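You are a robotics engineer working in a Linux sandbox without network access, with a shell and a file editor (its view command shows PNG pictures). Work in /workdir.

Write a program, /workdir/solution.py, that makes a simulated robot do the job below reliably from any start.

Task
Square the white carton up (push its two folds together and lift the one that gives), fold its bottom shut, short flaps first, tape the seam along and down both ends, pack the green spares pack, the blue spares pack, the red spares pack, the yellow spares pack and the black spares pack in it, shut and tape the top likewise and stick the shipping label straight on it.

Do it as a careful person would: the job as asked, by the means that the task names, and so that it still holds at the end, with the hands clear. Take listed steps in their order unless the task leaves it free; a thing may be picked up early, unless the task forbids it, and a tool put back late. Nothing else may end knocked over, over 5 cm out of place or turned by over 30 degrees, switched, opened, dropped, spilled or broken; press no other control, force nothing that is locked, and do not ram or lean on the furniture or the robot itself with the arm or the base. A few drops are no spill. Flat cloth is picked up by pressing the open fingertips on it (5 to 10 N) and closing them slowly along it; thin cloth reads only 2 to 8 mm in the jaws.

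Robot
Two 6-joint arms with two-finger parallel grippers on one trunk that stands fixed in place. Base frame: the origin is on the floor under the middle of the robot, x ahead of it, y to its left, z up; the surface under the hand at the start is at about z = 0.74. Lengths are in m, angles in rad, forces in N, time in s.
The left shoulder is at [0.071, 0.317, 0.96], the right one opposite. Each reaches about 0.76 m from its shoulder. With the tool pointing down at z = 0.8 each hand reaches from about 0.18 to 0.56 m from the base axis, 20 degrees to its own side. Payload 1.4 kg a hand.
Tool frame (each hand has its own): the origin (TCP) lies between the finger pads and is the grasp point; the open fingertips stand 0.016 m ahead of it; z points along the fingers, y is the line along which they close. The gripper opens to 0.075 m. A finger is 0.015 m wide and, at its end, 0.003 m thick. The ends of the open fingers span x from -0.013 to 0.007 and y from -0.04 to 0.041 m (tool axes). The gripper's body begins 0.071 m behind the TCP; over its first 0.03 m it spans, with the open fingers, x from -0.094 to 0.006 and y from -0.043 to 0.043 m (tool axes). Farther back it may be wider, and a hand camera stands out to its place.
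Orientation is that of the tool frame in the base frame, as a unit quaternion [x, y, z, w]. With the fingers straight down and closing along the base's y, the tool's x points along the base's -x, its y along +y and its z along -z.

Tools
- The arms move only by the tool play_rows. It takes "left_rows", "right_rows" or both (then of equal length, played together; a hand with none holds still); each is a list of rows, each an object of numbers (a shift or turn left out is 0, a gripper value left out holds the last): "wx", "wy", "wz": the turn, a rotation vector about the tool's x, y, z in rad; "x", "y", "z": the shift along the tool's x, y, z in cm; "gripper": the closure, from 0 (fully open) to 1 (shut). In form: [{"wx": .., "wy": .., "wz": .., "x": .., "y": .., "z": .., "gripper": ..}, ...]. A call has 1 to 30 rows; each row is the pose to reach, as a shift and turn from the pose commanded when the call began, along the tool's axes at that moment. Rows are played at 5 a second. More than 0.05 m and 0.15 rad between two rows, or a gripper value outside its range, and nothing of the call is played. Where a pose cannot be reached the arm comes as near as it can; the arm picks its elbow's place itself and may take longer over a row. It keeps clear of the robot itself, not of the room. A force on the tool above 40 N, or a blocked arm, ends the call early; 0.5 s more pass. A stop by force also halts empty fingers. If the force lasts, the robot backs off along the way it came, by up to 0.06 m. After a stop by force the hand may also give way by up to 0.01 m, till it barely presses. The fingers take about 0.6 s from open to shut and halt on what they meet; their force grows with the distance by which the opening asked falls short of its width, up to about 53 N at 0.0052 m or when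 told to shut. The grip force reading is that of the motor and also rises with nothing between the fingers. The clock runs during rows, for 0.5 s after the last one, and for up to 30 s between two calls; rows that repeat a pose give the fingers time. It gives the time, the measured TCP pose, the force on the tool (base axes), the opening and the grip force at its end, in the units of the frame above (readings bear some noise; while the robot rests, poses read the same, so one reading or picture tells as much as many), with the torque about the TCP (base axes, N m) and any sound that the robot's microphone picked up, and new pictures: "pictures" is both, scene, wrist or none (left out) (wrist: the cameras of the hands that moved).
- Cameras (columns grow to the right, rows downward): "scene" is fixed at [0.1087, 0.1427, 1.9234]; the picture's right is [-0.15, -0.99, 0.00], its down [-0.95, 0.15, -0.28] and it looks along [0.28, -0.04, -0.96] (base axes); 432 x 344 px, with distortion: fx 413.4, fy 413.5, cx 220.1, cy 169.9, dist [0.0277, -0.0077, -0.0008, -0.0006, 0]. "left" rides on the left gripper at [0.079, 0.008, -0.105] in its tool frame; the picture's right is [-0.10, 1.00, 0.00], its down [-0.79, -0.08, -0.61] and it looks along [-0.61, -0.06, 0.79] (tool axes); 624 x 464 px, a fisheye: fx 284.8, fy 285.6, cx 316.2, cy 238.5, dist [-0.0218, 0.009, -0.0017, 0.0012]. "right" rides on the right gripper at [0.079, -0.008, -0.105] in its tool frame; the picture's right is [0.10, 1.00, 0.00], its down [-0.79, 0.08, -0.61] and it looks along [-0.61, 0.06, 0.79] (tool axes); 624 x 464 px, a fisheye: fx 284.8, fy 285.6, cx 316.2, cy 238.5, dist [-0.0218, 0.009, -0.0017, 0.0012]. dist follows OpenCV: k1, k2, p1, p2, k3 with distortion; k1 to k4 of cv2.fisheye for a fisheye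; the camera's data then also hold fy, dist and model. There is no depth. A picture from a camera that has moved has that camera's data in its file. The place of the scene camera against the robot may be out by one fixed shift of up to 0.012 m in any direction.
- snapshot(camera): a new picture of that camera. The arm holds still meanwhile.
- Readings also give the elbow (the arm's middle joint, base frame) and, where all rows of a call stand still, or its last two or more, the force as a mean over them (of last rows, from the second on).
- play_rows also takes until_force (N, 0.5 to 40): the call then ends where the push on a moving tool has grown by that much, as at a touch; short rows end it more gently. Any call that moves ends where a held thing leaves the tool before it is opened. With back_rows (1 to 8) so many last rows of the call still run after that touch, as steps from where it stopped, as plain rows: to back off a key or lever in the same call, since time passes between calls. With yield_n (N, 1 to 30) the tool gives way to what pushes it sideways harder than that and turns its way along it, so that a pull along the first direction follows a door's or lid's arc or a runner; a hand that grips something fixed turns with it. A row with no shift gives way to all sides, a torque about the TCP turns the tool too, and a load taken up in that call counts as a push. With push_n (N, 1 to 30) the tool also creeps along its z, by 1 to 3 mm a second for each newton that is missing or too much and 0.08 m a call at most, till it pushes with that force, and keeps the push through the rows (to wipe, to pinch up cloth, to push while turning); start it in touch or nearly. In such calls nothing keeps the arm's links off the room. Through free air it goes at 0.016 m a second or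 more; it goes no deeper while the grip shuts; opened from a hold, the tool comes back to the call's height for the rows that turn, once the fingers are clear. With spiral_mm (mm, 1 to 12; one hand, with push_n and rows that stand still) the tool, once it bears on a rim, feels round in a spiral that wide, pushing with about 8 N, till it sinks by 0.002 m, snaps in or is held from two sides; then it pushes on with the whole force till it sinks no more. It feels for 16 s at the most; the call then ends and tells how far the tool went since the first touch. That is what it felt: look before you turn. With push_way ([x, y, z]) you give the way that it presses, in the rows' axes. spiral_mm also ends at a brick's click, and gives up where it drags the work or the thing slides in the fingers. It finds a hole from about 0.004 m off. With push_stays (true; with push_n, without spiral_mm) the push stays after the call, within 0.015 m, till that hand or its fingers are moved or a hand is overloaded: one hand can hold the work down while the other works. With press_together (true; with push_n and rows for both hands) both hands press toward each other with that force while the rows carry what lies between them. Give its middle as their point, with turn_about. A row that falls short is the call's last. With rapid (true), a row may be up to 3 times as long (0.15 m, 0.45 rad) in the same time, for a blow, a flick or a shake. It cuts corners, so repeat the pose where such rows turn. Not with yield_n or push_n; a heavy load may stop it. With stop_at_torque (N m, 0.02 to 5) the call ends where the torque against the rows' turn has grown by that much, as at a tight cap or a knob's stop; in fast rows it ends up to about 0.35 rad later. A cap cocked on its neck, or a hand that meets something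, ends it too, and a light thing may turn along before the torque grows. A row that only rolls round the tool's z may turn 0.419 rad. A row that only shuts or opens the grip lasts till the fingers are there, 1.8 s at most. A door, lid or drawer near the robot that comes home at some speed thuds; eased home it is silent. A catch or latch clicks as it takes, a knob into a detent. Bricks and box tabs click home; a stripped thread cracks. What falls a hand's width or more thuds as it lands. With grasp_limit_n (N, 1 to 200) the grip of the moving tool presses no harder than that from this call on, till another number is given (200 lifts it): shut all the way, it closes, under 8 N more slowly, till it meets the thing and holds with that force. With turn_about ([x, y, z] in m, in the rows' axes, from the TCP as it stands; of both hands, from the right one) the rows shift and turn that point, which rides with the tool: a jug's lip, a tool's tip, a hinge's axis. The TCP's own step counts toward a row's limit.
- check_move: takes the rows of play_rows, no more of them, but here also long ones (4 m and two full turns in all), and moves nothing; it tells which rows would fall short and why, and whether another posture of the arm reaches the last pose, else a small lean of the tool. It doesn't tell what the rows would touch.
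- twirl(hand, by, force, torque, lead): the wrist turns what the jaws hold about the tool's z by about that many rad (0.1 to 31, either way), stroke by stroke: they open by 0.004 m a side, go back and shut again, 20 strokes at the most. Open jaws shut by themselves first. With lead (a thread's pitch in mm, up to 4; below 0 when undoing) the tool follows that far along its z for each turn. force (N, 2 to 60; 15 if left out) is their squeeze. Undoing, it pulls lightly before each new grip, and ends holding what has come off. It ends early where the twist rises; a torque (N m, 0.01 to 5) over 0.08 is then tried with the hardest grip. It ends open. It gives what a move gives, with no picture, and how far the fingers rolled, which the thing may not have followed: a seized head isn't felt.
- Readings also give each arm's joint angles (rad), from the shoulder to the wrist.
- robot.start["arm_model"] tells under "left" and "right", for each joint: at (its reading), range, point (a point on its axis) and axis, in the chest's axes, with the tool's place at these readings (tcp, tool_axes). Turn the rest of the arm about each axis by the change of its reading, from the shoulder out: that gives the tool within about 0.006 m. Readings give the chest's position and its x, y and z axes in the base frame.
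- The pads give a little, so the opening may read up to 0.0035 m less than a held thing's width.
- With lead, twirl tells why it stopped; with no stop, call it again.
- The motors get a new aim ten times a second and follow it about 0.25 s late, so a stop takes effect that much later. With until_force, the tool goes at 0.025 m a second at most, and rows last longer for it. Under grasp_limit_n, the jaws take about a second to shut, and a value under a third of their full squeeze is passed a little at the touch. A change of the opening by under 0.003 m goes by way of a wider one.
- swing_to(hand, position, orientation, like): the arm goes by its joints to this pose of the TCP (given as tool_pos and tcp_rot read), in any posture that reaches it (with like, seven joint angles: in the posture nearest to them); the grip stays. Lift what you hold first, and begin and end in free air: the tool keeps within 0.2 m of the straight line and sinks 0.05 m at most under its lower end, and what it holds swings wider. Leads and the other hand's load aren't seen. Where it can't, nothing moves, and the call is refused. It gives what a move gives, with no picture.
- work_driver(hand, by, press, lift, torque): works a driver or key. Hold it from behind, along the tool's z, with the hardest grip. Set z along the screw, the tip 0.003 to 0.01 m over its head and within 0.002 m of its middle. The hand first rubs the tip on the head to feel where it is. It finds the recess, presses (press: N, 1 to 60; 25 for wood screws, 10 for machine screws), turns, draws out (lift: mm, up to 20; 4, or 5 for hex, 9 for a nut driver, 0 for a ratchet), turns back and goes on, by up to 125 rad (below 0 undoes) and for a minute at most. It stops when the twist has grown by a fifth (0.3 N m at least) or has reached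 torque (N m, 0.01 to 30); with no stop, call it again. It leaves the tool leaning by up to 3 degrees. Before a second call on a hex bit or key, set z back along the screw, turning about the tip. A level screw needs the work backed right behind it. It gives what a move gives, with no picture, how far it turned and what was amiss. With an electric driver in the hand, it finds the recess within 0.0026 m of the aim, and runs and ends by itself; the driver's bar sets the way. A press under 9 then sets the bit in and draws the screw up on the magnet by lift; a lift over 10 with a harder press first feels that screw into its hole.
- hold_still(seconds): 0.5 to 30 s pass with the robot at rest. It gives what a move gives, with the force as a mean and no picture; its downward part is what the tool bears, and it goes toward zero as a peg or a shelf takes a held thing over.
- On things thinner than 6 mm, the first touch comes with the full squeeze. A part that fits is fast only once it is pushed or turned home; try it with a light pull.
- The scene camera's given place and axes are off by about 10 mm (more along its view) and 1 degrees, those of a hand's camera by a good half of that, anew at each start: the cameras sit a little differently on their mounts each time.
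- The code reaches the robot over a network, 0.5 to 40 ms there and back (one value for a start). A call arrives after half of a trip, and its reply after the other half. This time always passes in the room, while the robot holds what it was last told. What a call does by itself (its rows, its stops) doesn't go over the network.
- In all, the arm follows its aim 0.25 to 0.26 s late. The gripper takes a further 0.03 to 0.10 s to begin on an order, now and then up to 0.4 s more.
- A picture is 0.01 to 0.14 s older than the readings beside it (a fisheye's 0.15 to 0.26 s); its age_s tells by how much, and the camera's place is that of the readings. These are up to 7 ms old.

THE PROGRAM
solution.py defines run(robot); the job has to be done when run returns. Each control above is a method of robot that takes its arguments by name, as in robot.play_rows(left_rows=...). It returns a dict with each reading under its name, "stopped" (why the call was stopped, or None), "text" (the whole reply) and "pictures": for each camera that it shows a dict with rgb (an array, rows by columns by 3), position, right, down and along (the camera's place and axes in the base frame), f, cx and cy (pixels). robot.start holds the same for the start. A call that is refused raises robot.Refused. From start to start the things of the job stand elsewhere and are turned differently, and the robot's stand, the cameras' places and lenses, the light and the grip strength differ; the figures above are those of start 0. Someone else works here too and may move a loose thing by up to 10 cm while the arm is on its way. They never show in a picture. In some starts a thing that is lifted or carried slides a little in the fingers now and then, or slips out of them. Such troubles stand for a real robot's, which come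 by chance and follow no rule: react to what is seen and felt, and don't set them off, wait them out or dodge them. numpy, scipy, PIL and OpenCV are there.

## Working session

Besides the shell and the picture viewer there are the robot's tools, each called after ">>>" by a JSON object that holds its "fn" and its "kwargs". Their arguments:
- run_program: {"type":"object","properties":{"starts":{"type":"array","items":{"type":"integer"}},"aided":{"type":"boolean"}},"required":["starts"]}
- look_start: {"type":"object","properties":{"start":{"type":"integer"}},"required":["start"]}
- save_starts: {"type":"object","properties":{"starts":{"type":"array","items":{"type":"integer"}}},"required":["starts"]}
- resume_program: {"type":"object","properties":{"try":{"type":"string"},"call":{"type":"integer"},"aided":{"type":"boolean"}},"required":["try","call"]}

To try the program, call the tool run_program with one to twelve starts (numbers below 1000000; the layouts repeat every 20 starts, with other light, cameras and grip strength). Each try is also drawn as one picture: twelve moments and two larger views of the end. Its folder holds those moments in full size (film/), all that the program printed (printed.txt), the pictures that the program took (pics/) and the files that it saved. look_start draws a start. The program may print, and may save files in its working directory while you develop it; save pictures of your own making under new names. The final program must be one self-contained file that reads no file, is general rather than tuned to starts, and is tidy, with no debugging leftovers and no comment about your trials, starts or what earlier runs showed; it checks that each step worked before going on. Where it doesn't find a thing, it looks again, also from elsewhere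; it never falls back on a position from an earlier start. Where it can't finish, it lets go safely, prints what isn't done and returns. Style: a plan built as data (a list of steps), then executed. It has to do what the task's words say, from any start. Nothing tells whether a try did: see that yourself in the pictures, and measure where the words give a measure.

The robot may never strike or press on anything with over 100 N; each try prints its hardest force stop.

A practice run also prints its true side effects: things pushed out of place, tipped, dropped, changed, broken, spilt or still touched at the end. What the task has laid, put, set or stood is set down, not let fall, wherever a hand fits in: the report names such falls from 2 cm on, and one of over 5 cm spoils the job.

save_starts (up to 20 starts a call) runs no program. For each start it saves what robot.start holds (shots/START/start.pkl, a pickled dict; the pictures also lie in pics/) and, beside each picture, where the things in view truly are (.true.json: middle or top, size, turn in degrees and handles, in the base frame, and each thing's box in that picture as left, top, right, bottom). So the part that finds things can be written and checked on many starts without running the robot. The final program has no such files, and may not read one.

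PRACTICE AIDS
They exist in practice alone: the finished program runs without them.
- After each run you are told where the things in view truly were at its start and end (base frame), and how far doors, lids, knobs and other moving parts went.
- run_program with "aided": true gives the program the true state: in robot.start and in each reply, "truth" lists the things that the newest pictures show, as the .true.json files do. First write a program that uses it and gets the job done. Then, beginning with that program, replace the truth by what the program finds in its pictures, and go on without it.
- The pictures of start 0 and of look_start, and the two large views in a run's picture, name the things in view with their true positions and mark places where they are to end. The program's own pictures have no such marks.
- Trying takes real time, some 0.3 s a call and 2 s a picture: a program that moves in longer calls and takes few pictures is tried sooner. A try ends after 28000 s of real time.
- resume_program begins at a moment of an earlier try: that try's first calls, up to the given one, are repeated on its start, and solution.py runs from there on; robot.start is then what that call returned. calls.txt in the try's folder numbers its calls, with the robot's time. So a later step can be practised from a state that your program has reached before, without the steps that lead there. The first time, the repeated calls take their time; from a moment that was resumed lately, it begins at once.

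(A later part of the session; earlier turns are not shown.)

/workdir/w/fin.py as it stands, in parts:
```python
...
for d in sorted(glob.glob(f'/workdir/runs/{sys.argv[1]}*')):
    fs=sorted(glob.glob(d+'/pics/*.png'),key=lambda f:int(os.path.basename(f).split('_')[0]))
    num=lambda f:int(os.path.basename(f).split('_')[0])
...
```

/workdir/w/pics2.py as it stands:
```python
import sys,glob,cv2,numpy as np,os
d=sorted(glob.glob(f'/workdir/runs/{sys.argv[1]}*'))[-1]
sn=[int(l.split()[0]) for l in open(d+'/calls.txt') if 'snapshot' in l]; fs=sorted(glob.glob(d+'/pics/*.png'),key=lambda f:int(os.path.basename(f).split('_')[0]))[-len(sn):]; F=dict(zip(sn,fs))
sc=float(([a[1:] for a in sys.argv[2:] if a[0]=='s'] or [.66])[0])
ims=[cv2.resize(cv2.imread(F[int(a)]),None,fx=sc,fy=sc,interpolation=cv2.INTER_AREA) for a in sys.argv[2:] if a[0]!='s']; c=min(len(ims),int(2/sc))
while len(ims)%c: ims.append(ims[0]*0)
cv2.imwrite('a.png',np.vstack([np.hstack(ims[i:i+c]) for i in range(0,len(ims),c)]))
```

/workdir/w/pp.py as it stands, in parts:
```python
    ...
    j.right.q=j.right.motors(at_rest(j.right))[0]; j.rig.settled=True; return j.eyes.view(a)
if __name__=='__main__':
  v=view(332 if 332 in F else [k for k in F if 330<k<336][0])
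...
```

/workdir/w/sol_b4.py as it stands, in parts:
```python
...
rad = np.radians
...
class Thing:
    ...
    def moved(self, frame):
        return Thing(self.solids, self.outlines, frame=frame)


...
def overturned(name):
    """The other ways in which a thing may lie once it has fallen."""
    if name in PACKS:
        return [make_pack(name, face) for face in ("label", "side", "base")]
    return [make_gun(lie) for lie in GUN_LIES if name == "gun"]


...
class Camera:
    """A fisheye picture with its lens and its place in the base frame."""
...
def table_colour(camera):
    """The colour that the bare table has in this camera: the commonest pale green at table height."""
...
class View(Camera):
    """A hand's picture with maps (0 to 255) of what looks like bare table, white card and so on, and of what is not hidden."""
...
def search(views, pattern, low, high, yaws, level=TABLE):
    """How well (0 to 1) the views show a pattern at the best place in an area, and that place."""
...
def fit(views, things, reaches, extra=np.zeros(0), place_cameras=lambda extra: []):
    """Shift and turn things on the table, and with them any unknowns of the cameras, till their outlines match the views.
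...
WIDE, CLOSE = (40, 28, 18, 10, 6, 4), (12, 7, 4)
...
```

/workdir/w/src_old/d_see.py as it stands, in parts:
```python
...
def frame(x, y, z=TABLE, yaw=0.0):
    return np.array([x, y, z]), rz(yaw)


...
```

View /workdir/w/b.png

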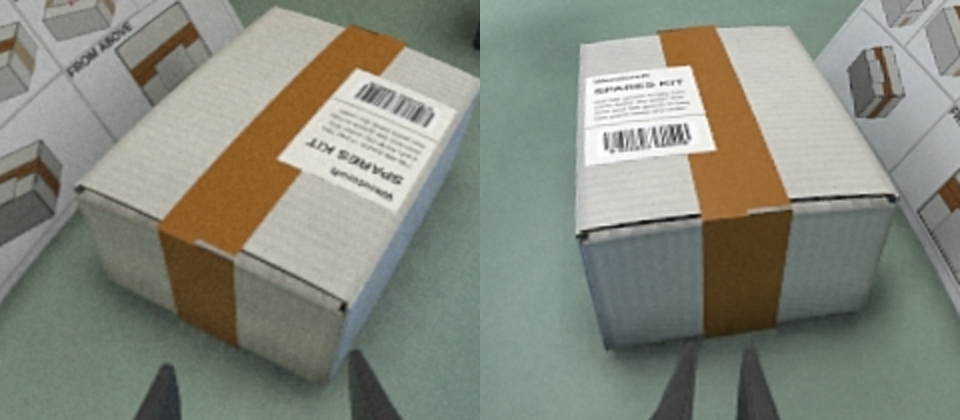

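View /workdir/w/a.png

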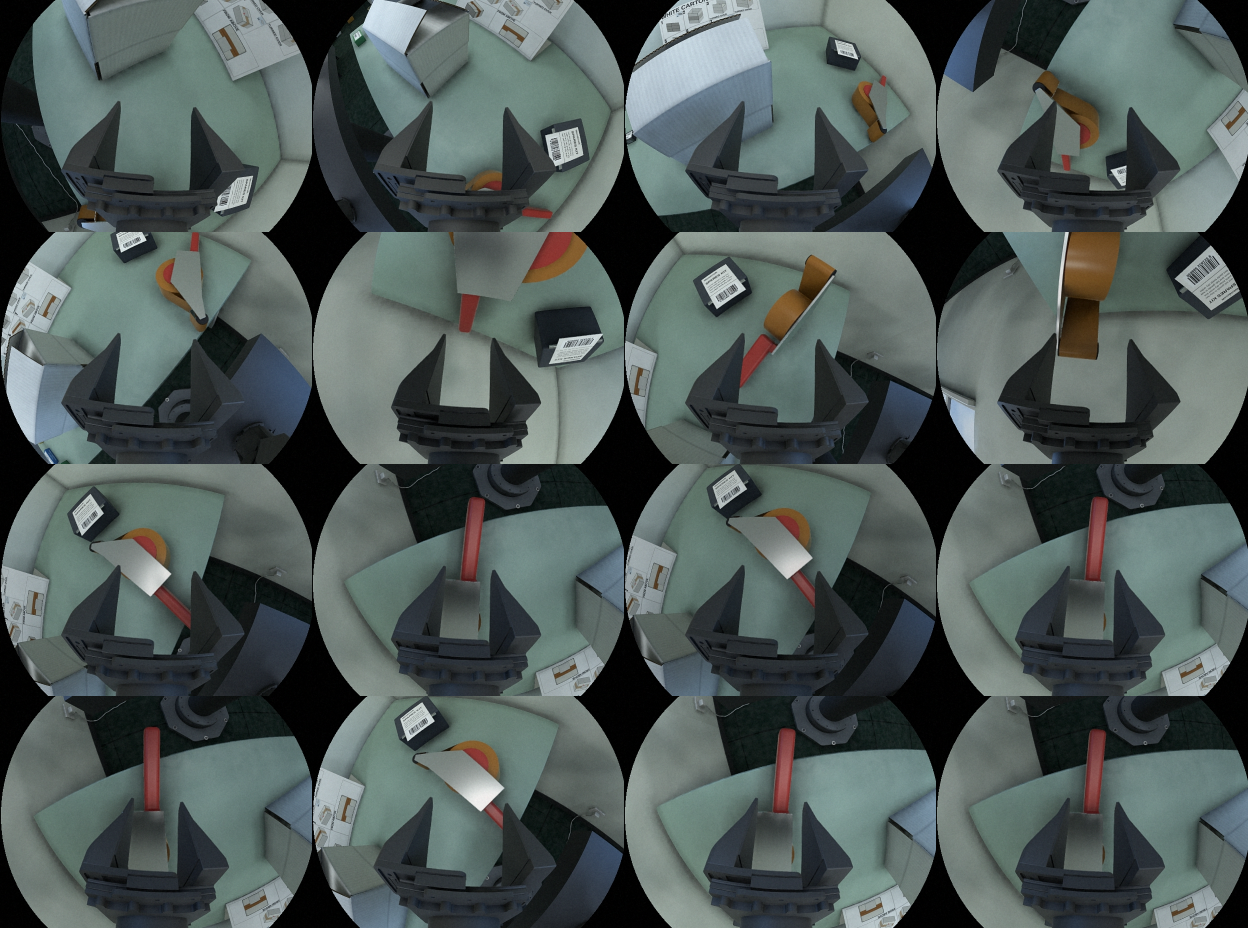

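```bash
cd /workdir; cat src/d_see.py src/c_cam.py; sed -n 325,350p runs/125_start172/calls.txt | cut -c1-200; ls runs/125_start172/pics | tail -50 | tr '\n' ' '; cat w/exp_drop.py; cat w/gb3.py; cat src/dev.py
```

```text
from c_cam import *
from e_world import *

CELL = 0.003
GREENNESS, WARMTH = np.float32([-0.6, 1, -0.4]), np.float32([1, 0, -1])
CARD_TINT = np.float32([0.37, 0.25, 0.33])
HUES = {"red": (0, 24), "tape": (32, 16), "yellow": (49, 16), "green": (135, 40), "blue": (212, 30)}


def near(value, width):
    return np.clip(2 - 2 * np.abs(value) / width, 0, 1)


def ramp(value, zero, one):
    return np.clip((value - zero) / (one - zero), 0, 1)


def log_colours(rgb, blur):
    return np.log(cv2.GaussianBlur(rgb.astype(np.float32), (0, 0), blur) + 2)


def table_colour(camera):
    """The colour that the bare table has in this camera: the commonest pale green at table height."""
    seen = camera.sample(grid(np.arange(0.2, 0.7, 0.005), np.arange(-0.45, 0.6, 0.005), TABLE), log_colours(camera.rgb, 1.5)).reshape(-1, 3)
    seen = seen[(seen[:, 1] > np.log(60)) & (np.abs(seen @ WARMTH + 0.07) < 0.25)]
    counts, bins = np.histogram(seen @ GREENNESS, np.arange(0.08, 0.22, 0.005))
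    like = np.abs(seen @ GREENNESS - bins[np.argmax(np.convolve(counts, np.ones(5), "same"))]) < 0.02
    return np.median(seen[like], 0)


class View(Camera):
    """A hand's picture with maps (0 to 255) of what looks like bare table, white card and so on, and of what is not hidden."""

    def __init__(self, arm, picture, table):
        super().__init__(picture, *arm.camera(arm.q))
        self.arm, self.q = arm, arm.q
        self.log = log_colours(self.rgb, 0.7) - table
        tint = cv2.GaussianBlur(self.log, (0, 0), 0.8)
        green, warm, light = tint @ GREENNESS, tint @ WARMTH, tint[..., 1]
        hue, depth, value = cv2.split(cv2.cvtColor(np.exp(self.log - CARD_TINT), cv2.COLOR_RGB2HSV))
        maps = {look: near(wrap(hue - middle, 360), width) * ramp(depth, 0.27, 0.42) * ramp(value, 0.1, 0.18) for look, (middle, width) in HUES.items()}
        maps["table"] = ramp(green, -0.06, -0.02) * ramp(green, 0.105, 0.06) * near(warm, 0.2) * near(light + 0.2, 0.9)
        maps["wall"] = ramp(green, 0.005, -0.025) * ramp(green, -0.2, -0.16) * near(warm, 0.5) * ramp(light, -0.85, -0.6)
        maps["card"] = near(green + 0.115, 0.085) * near(warm - 0.03, 0.25) * ramp(light, -0.5, -0.3)
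        maps["black"] = ramp(value, 0.5, 0.35) * ramp(depth, 0.5, 0.35) * (1 - maps["table"])
        maps["pale"] = ramp(value, 0.5, 0.7) * ramp(depth, 0.4, 0.25) * (1 - maps["table"])
        self.maps = {look: np.uint8(255 * share) for look, share in maps.items()}
        self.green, self.clear = green, cv2.erode(np.uint8(self.rgb.max(2) > 7), np.ones((3, 3)))

    def map(self, look):
        return 255 - self.maps[look[4:]] if look.startswith("not ") else self.maps[look]

    def cover(self, *bodies):
        """A mask of the pixels that convex bodies, given by their corners, cover."""
        mask = np.zeros_like(self.clear)
        for corners in bodies:
            points = np.linspace(corners[:, None], corners, 9 if len(corners) < 50 else 4).reshape(-1, 3)
            sight = (points - self.p) @ self.R
            points = points[sight[:, 2] > 0.1 * np.linalg.norm(sight, axis=1)]
            if len(points) > 2:
                cv2.fillConvexPoly(mask, cv2.convexHull(self.pixels(points).astype(np.int32)), 1)
        return mask

    def hide(self, *bodies):
        self.clear &= ~self.cover(*bodies)

    def hide_balls(self, balls):
        for ball, distance in zip(balls, np.linalg.norm(balls[:, :3] - self.p, axis=1)):
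            if (ball[:3] - self.p) @ self.R[:, 2] > 0.1 * distance:
                cv2.circle(self.clear, self.pixels(ball[:3]).astype(int).tolist(), int(self.f[0] * (ball[3] + 0.012) / distance), 0, -1)

    def shows(self, look, points):
        """How much each point of a grid looks like this (0 to 1), or nan where it is hidden."""
        return np.where(self.sample(points, self.clear), self.sample(points, self.map(look)) / 255, np.nan)

    def silhouette(self, corners):
        """The pairs of corners that bound a convex body in this picture."""
        d = corners - self.p
        d /= np.linalg.norm(d, axis=1)[:, None]
        d = d @ axes(d.sum(0), self.R[:, 0] + self.R[:, 1] * 0.01)
        hull = cv2.convexHull((1000 * d[:, :2] / np.maximum(d[:, 2:], 0.02)).astype(np.float32), returnPoints=False)[:, 0]
        return np.c_[hull, np.roll(hull, -1)]

    def within(self, corners):
        """A mask of the pixels inside a convex body's silhouette, which the lens bends."""
        ends = corners[self.silhouette(corners)]
        rim = self.pixels(np.linspace(ends[:, 0], ends[:, 1], 12, axis=1).reshape(-1, 3))
        return cv2.fillPoly(np.zeros_like(self.clear), [rim.astype(np.int32)], 1) & self.cover(corners)

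    def edges(self, frame, outline, reach):
        """Where the picture shows an outline: the edges' ends (in the frame's axes) and the rays to them (camera axes)."""
        corners, inside, outside = outline
        ends = corners[self.silhouette(frame(corners))]
        counts = np.round(np.linalg.norm(ends[:, 1] - ends[:, 0], axis=1) / 0.008).astype(int)
        share = np.concatenate([(np.arange(n) + 1) / (n + 1) for n in counts])[:, None]
        ends = np.repeat(ends, counts, axis=0)
        a, b = frame(ends[:, 0]), frame(ends[:, 1])
        uv = self.pixels(a + share * (b - a))
        along = self.pixels(a + (share + 1e-3) * (b - a)) - uv
        normal = along[:, ::-1] * [1, -1] / np.linalg.norm(along, axis=1)[:, None]
        steps = np.arange(-reach, reach + 1.0)

        def across(image, offset):
            at = (uv[:, None] + normal[:, None] * (steps + offset)[:, None]).astype(np.float32)
            return cv2.remap(image, at[..., 0], at[..., 1], cv2.INTER_LINEAR).astype(float)

        inner, outer = (np.array([sum(across(self.map(look), side * k) for k in (2.5, 3.5, 5)) / 765 for look in (inside, outside)]) for side in (-1, 1))
        contrast = (inner[0] - outer[0] + outer[1] - inner[1]) / 2
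        slope = np.linalg.norm(across(self.log, 0.7) - across(self.log, -0.7), axis=2)
        worth = (np.minimum(inner[0], outer[1]) > 0.45) * (contrast - 0.25) * np.sqrt(slope) * (1 - 0.3 * (steps / reach) ** 2) * across(self.clear, 0)
        if outside == "table":
            worth *= ramp(np.abs(sum(across(self.green, k) - across(self.green, -k) for k in (2.5, 4, 5.5))) / 3, 0.025, 0.06)
        row, best = np.arange(len(uv)), np.argmax(worth[:, 1:-1], 1) + 1
        low, top, high = (slope[row, best + k] for k in (-1, 0, 1))
        found = (worth[row, best] > 0) & (top > 0.03)
        shift = steps[best] + np.clip(0.5 * (high - low) / np.maximum(2 * top - low - high, 1e-6), -1, 1)
        return ends[found], self.rays(uv + normal * shift[:, None])[found]


def search(views, pattern, low, high, yaws, level=TABLE):
    """How well (0 to 1) the views show a pattern at the best place in an area, and that place."""
    pad = int(max(np.linalg.norm(points, axis=1).max() for *_, points in pattern) / CELL) + 2
    xs, ys = (a + CELL * np.arange(-pad, (b - a) / CELL + pad) for a, b in zip(low, high))
    layers = {}
    for height in {height for _, height, _ in pattern}:
        cells, looks = grid(xs, ys, level + height), {look for look, other, _ in pattern if other == height}
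        sums, weight = dict.fromkeys(looks, 0.003), 0.01
        for view in views:
            sight, uv = cells - view.p, view.pixels(cells).astype(np.float32)
            worth = cv2.remap(view.clear, uv, None, cv2.INTER_NEAREST) * np.minimum(0.285 * sight[..., 2] / np.sum(sight ** 2, -1), 1) ** 2
            sums = {look: sums[look] + worth / 255 * cv2.remap(view.map(look), uv, None, cv2.INTER_LINEAR) for look in looks}
            weight = weight + worth
        layers.update({(look, height): np.float32(sums[look] / weight) for look in looks})
    best = -1, None
    for yaw in yaws:
        match = 1
        for look, height, points in pattern:
            kernel = np.zeros((2 * pad + 1,) * 2, np.float32)
            np.add.at(kernel, tuple(np.round(points @ rz(yaw).T / CELL + pad).astype(int).T[:2]), 1 / len(points))
            match = match * np.maximum(cv2.matchTemplate(layers[look, height], kernel, cv2.TM_CCORR), 0) ** (1 / len(pattern))
        i, j = np.unravel_index(np.argmax(match), match.shape)
        if match[i, j] > best[0]:
            best = match[i, j], standing(xs[i + pad], ys[j + pad], yaw, level)
    return best


def fit(views, things, reaches, extra=np.zeros(0), place_cameras=lambda extra: []):
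    """Shift and turn things on the table, and with them any unknowns of the cameras, till their outlines match the views.

    place_cameras applies those unknowns and gives how unlikely they are. The result is, for each thing, how many points
    of its outline match.
    """
    start = np.array([[*thing.frame.p[:2], thing.frame.yaw] for thing in things])
    levels = np.array([thing.frame.p[2] for thing in things])
    values = np.r_[start.ravel(), extra]
    for reach in reaches:
        found = [(i, k, *view.edges(thing.frame, outline, reach)) for i, view in enumerate(views) for k, thing in enumerate(things) for outline in thing.outlines]
        of_view, of_thing = (np.concatenate([np.full(len(item[3]), item[n]) for item in found]) for n in (0, 1))
        ends, rays = (np.concatenate([item[n] for item in found]) for n in (2, 3))

        def misses(values):
            x, y, yaw = values[:start.size].reshape(-1, 3)[of_thing].T[..., None]
            c, s = np.cos(yaw), np.sin(yaw)
            sight = np.stack([x + c * ends[..., 0] - s * ends[..., 1], y + s * ends[..., 0] + c * ends[..., 1], levels[of_thing, None] + ends[..., 2]], -1)
            sight -= np.array([view.p for view in views])[of_view, None]
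            normal = np.cross(sight[:, 0], sight[:, 1])
            return 290 * np.einsum("ni,nij,nj->n", normal, np.array([view.R for view in views])[of_view], rays) / np.linalg.norm(normal, axis=1)

        def residuals(values, weights):
            doubts = place_cameras(values[start.size:])
            return np.r_[weights * misses(values), doubts, ((values[:start.size].reshape(-1, 3) - start) / [0.03, 0.03, 0.3]).ravel()]

        for _ in range(4):
            weights = 0.5 / np.hypot(reach / 6, misses(values))
            r = residuals(values, weights)
            J = np.array([residuals(values + step, weights) - r for step in 1e-6 * np.eye(len(values))]).T / 1e-6
            values = values - np.linalg.solve(J.T @ J, J.T @ r)
            place_cameras(values[start.size:])
        for thing, place, level in zip(things, values[:start.size].reshape(-1, 3), levels):
            thing.frame = standing(*place, level)
    return np.bincount(of_thing, np.abs(misses(values)) < 2, len(things))
from a_base import *


class Camera:
    """A fisheye picture with its lens and its place in the base frame."""

    def __init__(self, picture, p, R):
        self.rgb, self.p, self.R = np.ascontiguousarray(picture["rgb"]), p, R
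        self.f = np.array([picture["f"], picture.get("fy", picture["f"])])
        self.c = np.array([picture["cx"], picture["cy"]])
        self.k = np.r_[1, picture.get("dist", [])][::-1]

    def pixels(self, points):
        v = (np.asarray(points, float) - self.p) @ self.R
        r = np.hypot(v[..., 0], v[..., 1]) + 1e-12
        angle = np.arctan2(r, v[..., 2])
        return v[..., :2] * (angle * np.polyval(self.k, np.minimum(angle, 1.5) ** 2) / r)[..., None] * self.f + self.c

    def rays(self, pixels):
        """Unit rays through pixels, in the camera's axes."""
        n = (pixels - self.c) / self.f
        angle = r = np.linalg.norm(n, axis=1) + 1e-12
        for _ in range(6):
            angle = r / np.polyval(self.k, np.minimum(angle, 1.5) ** 2)
        return np.c_[n * (np.sin(angle) / r)[:, None], np.cos(angle)]

    def sample(self, points, image):
        uv = self.pixels(points).astype(np.float32)
        return cv2.remap(image, uv[..., 0], uv[..., 1], cv2.INTER_LINEAR)
325 591.3 s play_rows
326 593.4 s play_rows
327 595.4 s play_rows
328 596.1 s play_rows
329 597.4 s play_rows
330 601.5 s play_rows
331 602.5 s hold_still
332 602.5 s snapshot
333 608.7 s play_rows
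334 610.8 s play_rows
335 611.8 s hold_still
336 611.8 s snapshot
337 613.8 s play_rows
338 615.2 s play_rows
339 616.4 s play_rows
340 621.9 s play_rows
341 623.8 s play_rows
342 624.5 s play_rows
343 626.1 s play_rows
344 629.6 s play_rows
345 630.6 s hold_still
346 630.6 s snapshot
347 635.9 s play_rows
348 636.9 s hold_still
349 636.9 s snapshot
350 641.5 s play_rows
358_left.json 358_left.png 359_right.json 359_right.png 364_right.json 364_right.png 376_right.json 376_right.png 380_right.json 380_right.png 391_right.json 391_right.png 394_right.json 394_right.png 397_right.json 397_right.png 402_left.json 402_left.png 403_right.json 403_right.png 409_right.json 409_right.png 417_left.json 417_left.png 418_right.json 418_right.png 423_right.json 423_right.png 427_right.json 427_right.png 432_left.json 432_left.png 433_right.json 433_right.png 438_right.json 438_right.png 441_right.json 441_right.png 447_left.json 447_left.png 448_right.json 448_right.png 453_right.json 453_right.png 461_left.json 461_left.png 462_right.json 462_right.png 467_right.json 467_right.png import sys; sys.path.insert(0,'/workdir/src')
from dev2 import *
DROPS=[(0.24,-0.04,-16),(-0.19,-0.03,10),(0.26,0.0,-40),(-0.2,0.03,20)]
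def before(S,job):
    left,right=job.arms
    def tell(w):
        t=S.T['red tape gun']; g=job.things.get('gun')
        print(S.n,w,t['centre'],t['yaw'],t.get('tilt'),t['handles'][0],'|',g and (g.lie,g.frame.p[:2].round(3),round(np.degrees(g.frame.yaw))))
    f0=Eyes.find
    def find(e,a,n):
        try: return f0(e,a,n)
        finally: tell('found '+a.hand)
    Eyes.find=find
    for d in DROPS:
        job.take(right,"gun",taping_grasp(job.carton.stance))
        job.go({right:taping(job.carton,[(*d,0,0)])[0]},speed=0.16)
        with suppress(Trouble): job.rig.grip(0.5,right)
        with suppress(Trouble): job.rig.grip(1,right)
        print('DROP',d)
        for k in range(3):
            try:
                recover(job); locate(job)
                ready = bring_gun(job, job.gun_place, 0.15)
                if not (stands_at(job, 'bottom', 0.025) and in_gun_reach(job)): slide(job,'bottom')
                if ready or bring_gun(job,job.gun_place): break
            except Trouble as e: print('T',S.n,e)
        else: return
        tell('done')
run=runner(until=0,before=before)
from rp import *
for d in sorted(glob.glob('/workdir/runs/*/log.pkl')):
    name=d.split('/')[-2]
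    if int(name[:3])<70: continue
    try: log=pickle.load(open(d,'rb'))
    except Exception: continue
    for i,e in enumerate(log):
        if 'thud' in str(e[3].get('heard','')) :
            w=e[3].get('right_gripper_width'); 
            T=[t for f in log[i:i+14] for t in f[3].get('truth',[]) if 'gun' in t['name']]
            C=[t for f in log[i:i+14] for t in f[3].get('truth',[]) if 'inside' in t['name']]
            prev=[f[3].get('right_gripper_width') for f in log[max(0,i-4):i] if 'right_gripper_width' in f[3]]
            if prev and 0.018<prev[0]<0.025: print(name,e[0],e[3].get('right_tool_pos'),w,T and (T[-1]['centre'],T[-1]['yaw'],T[-1].get('tilt'),T[-1].get('handles')),C and (C[-1]['top'],C[-1]['yaw']))
from b_rig import *
import sys,time,pickle,glob,os,traceback,copy
np.set_printoptions(precision=3,suppress=True,linewidth=200)
class Spy:
    """wraps robot: logs and keeps truth"""
    def __init__(s,robot):
        s.r=robot; s.start=robot.start; s.Refused=robot.Refused; s.T={}; s.n=0; s.log=[]; s.upd(robot.start); s.t0=time.time()
    def upd(s,r):
        for t in r.get('truth',[]):
            n=t['name'].replace('white carton ','')
            if n=='spares pack': n={0.09:'green',0.085:'blue',0.075:'red',0.062:'yellow',0.06:'black'}.get(max(t['size']),n)
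            t['n']=s.n; s.T[n]=t
    def __getattr__(s,name):
        if name.startswith('__'): raise AttributeError(name)
        def f(**kw):
            r=getattr(s.r,name)(**kw); s.n+=1; s.upd(r)
            s.log.append((s.n,name,kw,{k:v for k,v in r.items() if k not in('pictures',)}))
            for k in r:
                if 'out of reach' in k: s.__dict__.get('say',print)(f'  #{s.n}',k,r[k])
            return r
        return f
    def ang(s,only=''):
        o=''
        for n,t in sorted(s.T.items()):
            if 'now' in t and t['n']==s.n and (only in n or 'wall' in n): o+=' '+''.join(w[0] for w in n.split())+f"={t['now']:.0f}"
        return o
    def show(s,*names):
        for n in names:
            t=s.T.get(n)
            if t: print('   ',n,{k:v for k,v in t.items() if k in('centre','top','yaw','tilt','pivot','axis','now')},'' if t['n']==s.n else 'STALE')
def st(g,tag='',arms=None):
    for a in arms or g.arms:
        G=a.goal; print(f'#{g.robot.n} t={g.last["clock"]} {tag} {a.hand[0]}',a.where(G.point),'err',((a.where(G.point)-G.spot)*1000).round(1),np.degrees(rotvec(a.pose()[1]@G.R.T)).round(1),'F',g.last[a.hand+'_contact_force'],'w',a.width,'m %.2f'%a.margin(G))
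def tip(spot,R,**k): return Goal(spot,R,TIP,**k)
def session(fn):
    """decorator: builds spy and rig, restores the arms on resume, saves logs"""
    def run(robot):
        S=Spy(robot); marks=[]
        key=lambda r:np.r_[r['clock']*.002,r['left_tool_pos'],r['right_tool_pos'],r['left_gripper_width'],r['right_gripper_width']]
        if robot.start.get('clock',0)>0:
            best=(9,None)
            for f in sorted(glob.glob('/workdir/runs/*/arms.pkl'))[-60:]:
                for k,*a in pickle.load(open(f,'rb')):
                    d=np.abs(k-key(robot.start)).max()
                    if d<=best[0]: best=(d,a)
            if best[0]>.003: print('NO AIM',best[0])
            g=Rig.__new__(Rig); g.robot=S; g.arms,S.n,T=best[1]; S.T={**T,**S.T}; g.left,g.right=g.arms; g.note(robot.start)
        else:
            g=Rig(S); g.last=robot.start
            for k,e in pickle.load(open('/workdir/w/errors.pkl','rb')):
                if np.abs(k-robot.start['pictures']['scene']['position']).max()<1e-4:
                    for a in g.arms: a.errors=e[a.hand]; a.goal=Goal(*a.pose())
        def w(*a,_f=g.play,**k):
            try: _f(*a,**k)
            finally: marks.append((key(g.last),copy.deepcopy(g.arms),S.n,dict(S.T)))
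        g.play=w; g.snap=lambda *c:[S.snapshot(camera=x) for x in c]
        try: fn(S,g)
        except Exception: print([f'{f.name}:{f.lineno}' for f in traceback.extract_tb(sys.exc_info()[2])],repr(sys.exc_info()[1])[:200])
        finally:
            pickle.dump(marks,open('arms.pkl','wb')); pickle.dump(S.log,open('log.pkl','wb')); print('real',round(time.time()-S.t0))
    return run
```

```bash
cd /workdir/w; cat ../runs/125_start172/pics/376_right.json; cat > lie.py <<'E'
import sys,json,glob,os; sys.path.insert(0,'/workdir/src')
from n_run import *
np.set_printoptions(precision=3,suppress=True)
class A:
    def __init__(s,j): s.j=j; s.q=None
    def camera(s,q): j=s.j; return np.array(j['position']),np.array([j['right'],j['down'],j['along']]).T
def load(f):
    j=json.load(open(f.replace('.png','.json'))); j['rgb']=cv2.imread(f)[...,::-1]; return j
def views(run,*calls):
    d=sorted(glob.glob(f'/workdir/runs/{run}*'))[-1]
    sn=[int(l.split()[0]) for l in open(d+'/calls.txt') if 'snapshot' in l]; fs=sorted(glob.glob(d+'/pics/*.png'),key=lambda f:int(os.path.basename(f).split('_')[0]))[-len(sn):]; F=dict(zip(sn,fs))
    out=[]
    for c in calls:
        j0=load(next(f for f in fs if f.split('_')[-1]==F[c].split('_')[-1])); t=table_colour(Camera(j0,*A(j0).camera(0)))
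        j=load(F[c]); v=View(A(j),j,t); v.clear[300:]=0; out.append(v)
    return out
if __name__=='__main__':
  for calls in ((310,),(332,),(336,),(332,336),(346,),(349,),(321,)):
    V=views('125_start172',*calls)
    for g in overturned('gun'):
        m,f=search(V,g.pattern,(0.05,-0.65),(0.5,-0.1),rad(g.yaws)); s=g.moved(f)
        e=fit(V,[s],CLOSE)[0] if m>.3 else 0
        print(calls,g.lie,'%.2f'%m,e,s.frame.p[:2],round(np.degrees(s.frame.yaw)))
E
python lie.py
```

```text
{"position": [0.3824, -0.3724, 1.0613], "right": [-0.9143, -0.3866, 0.1212], "down": [-0.4025, 0.9008, -0.1627], "along": [-0.0463, -0.1974, -0.9792], "f": 284.8, "cx": 316.2, "cy": 238.5, "fy": 285.6, "dist": [-0.0218, 0.009, -0.0017, 0.0012], "model": "fisheye", "age_s": 0.186}(310,) side 0.42 19.0 [ 0.413 -0.62 ] -59
(310,) other side 0.71 42.0 [ 0.405 -0.608] 120
(310,) back 0.44 13.0 [ 0.439 -0.659] -55
(310,) belly 0.49 15.0 [ 0.435 -0.668] -60
(332,) side 0.43 16.0 [ 0.419 -0.383] 83
(332,) other side 0.64 19.0 [ 0.417 -0.382] -105
(332,) back 0.88 32.0 [ 0.422 -0.379] -105
(332,) belly 0.93 42.0 [ 0.418 -0.4  ] -104
(336,) side 0.34 1.0 [ 0.458 -0.304] -137
(336,) other side 0.47 0 [ 0.224 -0.377] -32
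(336,) back 0.54 6.0 [ 0.419 -0.336] -106
(336,) belly 0.54 23.0 [ 0.417 -0.358] -108
(332, 336) side 0.43 16.0 [ 0.419 -0.383] 83
(332, 336) other side 0.60 21.0 [ 0.416 -0.381] -108
(332, 336) back 0.83 35.0 [ 0.421 -0.379] -105
(332, 336) belly 0.83 43.0 [ 0.417 -0.405] -104
(346,) side 0.39 23.0 [ 0.255 -0.381] 158
(346,) other side 0.65 36.0 [ 0.255 -0.38 ] -20
(346,) back 0.44 9.0 [ 0.26  -0.378] 149
(346,) belly 0.44 9.0 [ 0.274 -0.379] 159
(349,) side 0.42 18.0 [ 0.281 -0.38 ] -20
(349,) other side 0.44 27.0 [ 0.263 -0.374] 158
(349,) back 0.54 17.0 [ 0.253 -0.364] 160
(349,) belly 0.55 19.0 [ 0.261 -0.367] 160
(321,) side 0.37 11.0 [ 0.374 -0.55 ] 122
(321,) other side 0.51 20.0 [ 0.389 -0.588] 119
(321,) back 0.46 16.0 [ 0.396 -0.578] 118
(321,) belly 0.40 13.0 [ 0.197 -0.39 ] -22
```

```bash
cd /workdir; cat src/b_body.py; grep -n "def viewpoint" -A12 src/f_plan.py; grep -n "def outline" -A14 src/f_plan.py; grep -l DROP runs/*/printed.txt; ls runs/*/job.pkl | tail -45 | tr '\n' ' '; grep -n snapshot runs/125_start182/calls.txt | tail -16 | cut -d' ' -f1-2 | tr '\n' ' '
```

```text
from a_base import *

FINGER = np.array([[0.002, 0.0015, 0.013, 0.003], [-0.005, 0.0015, 0.013, 0.003], [-0.018, 0.002, -0.003, 0.003],
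                   [0.003, 0.004, -0.02, 0.004], [-0.033, 0.003, -0.02, 0.004], [0, 0.01, -0.04, 0.006],
                   [-0.055, 0.006, -0.042, 0.006], [0, 0.018, -0.062, 0.008], [-0.045, 0.018, -0.062, 0.008],
                   [-0.089, 0.012, -0.058, 0.008]])
PALM = np.array([[x, y, -0.082, 0.011] for x in (-0.084, -0.004) for y in (-0.033, 0, 0.033)]
                + [[-CRANK, 0, -0.095, 0.03], [-CRANK, 0, -0.125, 0.03], [-CRANK, 0, -HAND, 0.035],
                   [0.01, 0, -0.128, 0.007], [0.045, 0, -0.128, 0.007], [0.087, 0, -0.12, 0.018]])


# Balls that outline the upper arm and the forearm, from the elbow, and the wrist's housing, from the knuckle.
LIMBS = [np.array(balls) / 1000 for balls in (
    [[0, 0, -264, 55], [0, 0, -198, 38], [-2, 0, -132, 37], [0, -12, -56, 40], [-6, 2, -5, 48]],
    [[-12, -27, -3, 46], [-67, -17, 40, 45], [-60, 12, 90, 42], [-65, 31, 117, 38], [-50, -4, 140, 34], [-59, -1, 175, 45], [-59, -2, 196, 47], [-54, -15, 237, 40]],
    [[-59, 10, -18, 45], [-60, -20, 5, 37]])]


class Frame:
    """A place and axes in the base frame."""

    def __init__(self, p, R=np.eye(3)):
        self.p, self.R = np.array(p, float), R
        self.yaw = np.arctan2(R[1, 0], R[0, 0])

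    def __call__(self, points):
        return np.asarray(points, float) @ self.R.T + self.p

    def local(self, points):
        return (np.asarray(points, float) - self.p) @ self.R

    def then(self, p=(0, 0, 0), R=np.eye(3)):
        return Frame(self(p), self.R @ R)

    def toward(self, other, share):
        return Frame(self.p + share * (other.p - self.p), self.R @ turned(share * rotvec(self.R.T @ other.R)))

    def box(self, size, middle=(0, 0, 0), R=np.eye(3)):
        return np.c_[self.R @ R, self(middle), np.asarray(size) / 2]

    def balls(self, balls):
        return np.c_[self(balls[:, :3]), balls[:, 3]]

    def inverse(self):
        return Frame(-self.p @ self.R, self.R.T)


def standing(x, y, yaw, z=TABLE):
    return Frame([x, y, z], rz(yaw))


def hand_balls(width):
    """Balls (middle and radius, tool axes) that outline a hand opened this wide."""
    finger = FINGER + [0, width / 2, 0, 0]
    return np.r_[finger, finger * [1, -1, 1, 1], PALM]


def arm_balls(hand, q):
    """Balls that outline an arm up to its wrist, and balls for its palm with the room that the robot leaves round it."""
    (_, elbow, _, knuckle, tcp), R = arm_points(hand, q)
    frames = [Frame(joint, rz(q[0]) @ ry(pitch)) for joint, pitch in zip((elbow, elbow, knuckle), np.cumsum(q[1:4]))]
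    return np.vstack([frame.balls(balls) for frame, balls in zip(frames, LIMBS)]), Frame(tcp, R).balls(PALM + [0, 0, 0, 0.005])


def box_gaps(balls, boxes):
    """The distance of each ball from the nearest box."""
    boxes = np.asarray(boxes)
    d = np.abs((balls[None, :, :3] - boxes[:, None, :, 3]) @ boxes[:, :, :3]) - boxes[:, None, :, 4]
    return (np.linalg.norm(np.maximum(d, 0), axis=2) + np.minimum(d.max(2), 0)).min(0) - balls[:, 3]


def ball_gaps(balls, others):
    """The distance of each ball from the nearest of the others."""
    return (np.linalg.norm(balls[:, None, :3] - others[:, :3], axis=2) - others[:, 3]).min(1) - balls[:, 3]


BASE = Frame([0, 0, 0])
TRUNK = [BASE.box([0.325, 0.89, 0.06], [0, 0, 0.83]), BASE.box([0.12, 0.12, 1.5], [-0.05, 0, 0.75]), BASE.box([0.2, 0.28, 0.16], [-0.04, 0, 1.45]),
         *(BASE.box(size, [x, y * side, 0.89]) for side in (1, -1) for size, x, y in (([0.08, 0.08, 0.06], 0.06, 0.3), ([0.05, 0.01, 0.06], 0.1, 0.412)))]
155:    def viewpoint(self, arm, target, distance, slope, swing, roll=0):
156-        """The goal that has the hand's camera look at a target, which shows a little above the fingers."""
157-        x, y = (target - arm_base(arm.hand))[:2]
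158-        sight = rz(np.arctan2(y, x) - arm.side * rad(swing)) @ ry(rad(slope)) @ axes(X, -Y) @ rz(arm.side * rad(roll))
159-        return Goal(target - sight[:, 2] * distance, sight @ rx(-0.25) @ arm.eye[1].T, arm.eye[0])
160-
161-    def varied_views(self, arm, target, count):
162-        """Clear viewpoints that differ as much as may be in the joints, in an order that is short to travel."""
163-        gap = self.gauge(arm)
164-        goals = [self.viewpoint(arm, target, *option) for option in product((0.34, 0.42), (42, 55, 70), (-30, 0, 30, 60), (-80, -40, 0, 40, 80))]
165-        goals = [goal for goal in goals if self.rate(arm, [goal], gap, 0.02) > 0.02]
166-        angles = np.array([arm.motors(goal)[0] for goal in [arm.goal] + goals]) * [1, 1, 1, 1, 1.3, 0.8]
167-        apart = np.linalg.norm(angles[:, None] - angles, axis=2)
19:    def outline(self, arm, q, strain=0.0, width=None, burden=None):
20-        """Balls that outline an arm, its hand and its load, and last the palm where the robot itself reckons it to be."""
21-        tool = np.r_[hand_balls(arm.width if width is None else width), arm.burden if burden is None else burden]
22-        limbs, palm = arm_balls(arm.hand, q + strain)
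23-        return np.r_[limbs, Frame(*arm.pose(q)).balls(tool), palm]
24-
25-    def posed(self, arm, goal=None, **shape):
26-        goal = goal or arm.goal
27-        q = arm.motors(goal)[0]
28-        return self.outline(arm, q, arm.strain(q, goal), **shape)
29-
30-    def gauge(self, arm, touch=(), things=None, partner=None, **shape):
31-        """A function that gives the arm's least gap at given motor angles; fingers and load may touch the named things."""
32-        things = self.things if things is None else things
33-        hard = np.array(TRUNK + [box for name, thing in things.items() if name not in touch for box in thing.boxes()])
runs/106_start106/printed.txt
runs/107_start106/printed.txt
runs/108_start106/printed.txt
runs/109_start106/printed.txt
runs/105_start105/job.pkl runs/105_start106/job.pkl runs/105_start107/job.pkl runs/105_start88/job.pkl runs/105_start95/job.pkl runs/106_start106/job.pkl runs/107_start106/job.pkl runs/108_start106/job.pkl runs/109_start106/job.pkl runs/110_start102/job.pkl runs/110_start103/job.pkl runs/110_start105/job.pkl runs/110_start108/job.pkl runs/110_start109/job.pkl runs/110_start110/job.pkl runs/110_start111/job.pkl runs/110_start112/job.pkl runs/110_start113/job.pkl runs/110_start95/job.pkl runs/111_start103/job.pkl runs/111_start109/job.pkl runs/111_start112/job.pkl runs/111_start114/job.pkl runs/111_start115/job.pkl runs/111_start116/job.pkl runs/111_start117/job.pkl runs/111_start118/job.pkl runs/111_start119/job.pkl runs/111_start122/job.pkl runs/112_start122/job.pkl runs/113_start122/job.pkl runs/114_start122/job.pkl runs/115_start115/job.pkl runs/115_start119/job.pkl runs/115_start120/job.pkl runs/115_start121/job.pkl runs/115_start124/job.pkl runs/115_start125/job.pkl runs/115_start126/job.pkl runs/115_start127/job.pkl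 runs/115_start128/job.pkl runs/115_start130/job.pkl runs/118_start137/job.pkl runs/120_start149/job.pkl runs/120_start150/job.pkl 644:644 1297.6 645:645 1297.7 651:651 1309.5 652:652 1309.5 658:658 1324.5 668:668 1359.1 680:680 1383.9 681:681 1384.0 689:689 1410.8 690:690 1410.9 696:696 1424.1 700:700 1432.1 705:705 1443.0 714:714 1456.3 723:723 1469.8 734:734 1488.2 
```

```bash
cd /workdir/w; cat ../runs/125_start182/printed.txt | cut -c1-150; sed -n 690,740p ../runs/125_start182/calls.txt | cut -c1-90 | tr '\n' ';'; python pics2.py 125_start182 696 700 705 714 723 734 s0.5; head -3 ../runs/109_start106/printed.txt; head -3 ../runs/109_start106/calls.txt; cat ../runs/115_start120/printed.txt ../runs/115_start126/printed.txt ../runs/120_start149/printed.txt ../runs/120_start150/printed.txt | cut -c1-200
```

```text
Trouble: the move was stopped: stopped in row 3 (right hand): the held thing left the tool; the commanded pose is now the measured one.
Trouble: the gun was not where it had been.
Trouble: the gun was not where it had been.
Trouble: the gun was not where it had been.
Trouble: the move was stopped: stopped in row 6 (right hand): the force on the tool passed its limit at 41 N (the readings are from after the stop); t
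Trouble: the move was stopped: stopped in row 6 (right hand): the force on the tool passed its limit at 41 N (the readings are from after the stop); t
The carton is packed, taped and labelled.
690 1410.9 s snapshot;691 1415.3 s play_rows;692 1416.7 s play_rows;693 1421.1 s play_rows;694 1423.0 s play_rows;695 1424.0 s hold_still;696 1424.1 s snapshot;697 1428.8 s play_rows;698 1431.0 s play_rows;699 1432.0 s hold_still;700 1432.1 s snapshot;701 1437.3 s play_rows;702 1438.3 s play_rows;703 1442.0 s play_rows;704 1443.0 s hold_still;705 1443.0 s snapshot;706 1445.1 s play_rows;707 1445.9 s swing_to;708 1447.0 s play_rows;709 1449.4 s play_rows;710 1450.2 s swing_to;711 1452.7 s play_rows;712 1455.3 s play_rows;713 1456.3 s hold_still;714 1456.3 s snapshot;715 1458.4 s play_rows;716 1459.2 s swing_to;717 1460.3 s play_rows;718 1462.7 s play_rows;719 1463.5 s swing_to;720 1466.0 s play_rows;721 1468.7 s play_rows;722 1469.7 s hold_still;723 1469.8 s snapshot;724 1471.6 s play_rows;725 1472.5 s play_rows;726 1473.7 s play_rows;727 1477.0 s play_rows;728 1479.0 s play_rows;729 1480.3 s play_rows;730 1481.6 s play_rows;731 1486.2 s play_rows;732 1487.1 s play_rows;733 1488.2 s hold_still;734 1488.2 s snapshot;735 1492.8 s play_rows;DROP (0.24, -0.04, -16)
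299 found left [0.569, 0.184, 0.769] 120.0 0 [0.632, 0.112, 0.769] | ('side', array([0.631, 0.111]), 120)
323 found left [0.294, -0.07, 0.769] 79.0 0 [0.293, -0.165, 0.769] | ('side', array([ 0.297, -0.17 ]), 81)
1 0.8 s swing_to
2 1.6 s swing_to
3 4.1 s play_rows
54 73 84 116 162 173 186 199 228 270 281 292 310 326 342 379 416 430 443 471 512 523 533 551 560 574 575 t 1149.7 real 1668
55 74 85 125 172 183 196 209 237 279 290 301 320 338 365 382 TROUBLE 391 16 the black was not where it had been
421 435 TROUBLE 441 18 the carton was not where it had been
457 483 524 535 545 563 572 586 587 t 1178.5 real 1699
55 76 87 109 154 t 290.9 real 277
55 76 87 169 213 t 410.2 real 371
```

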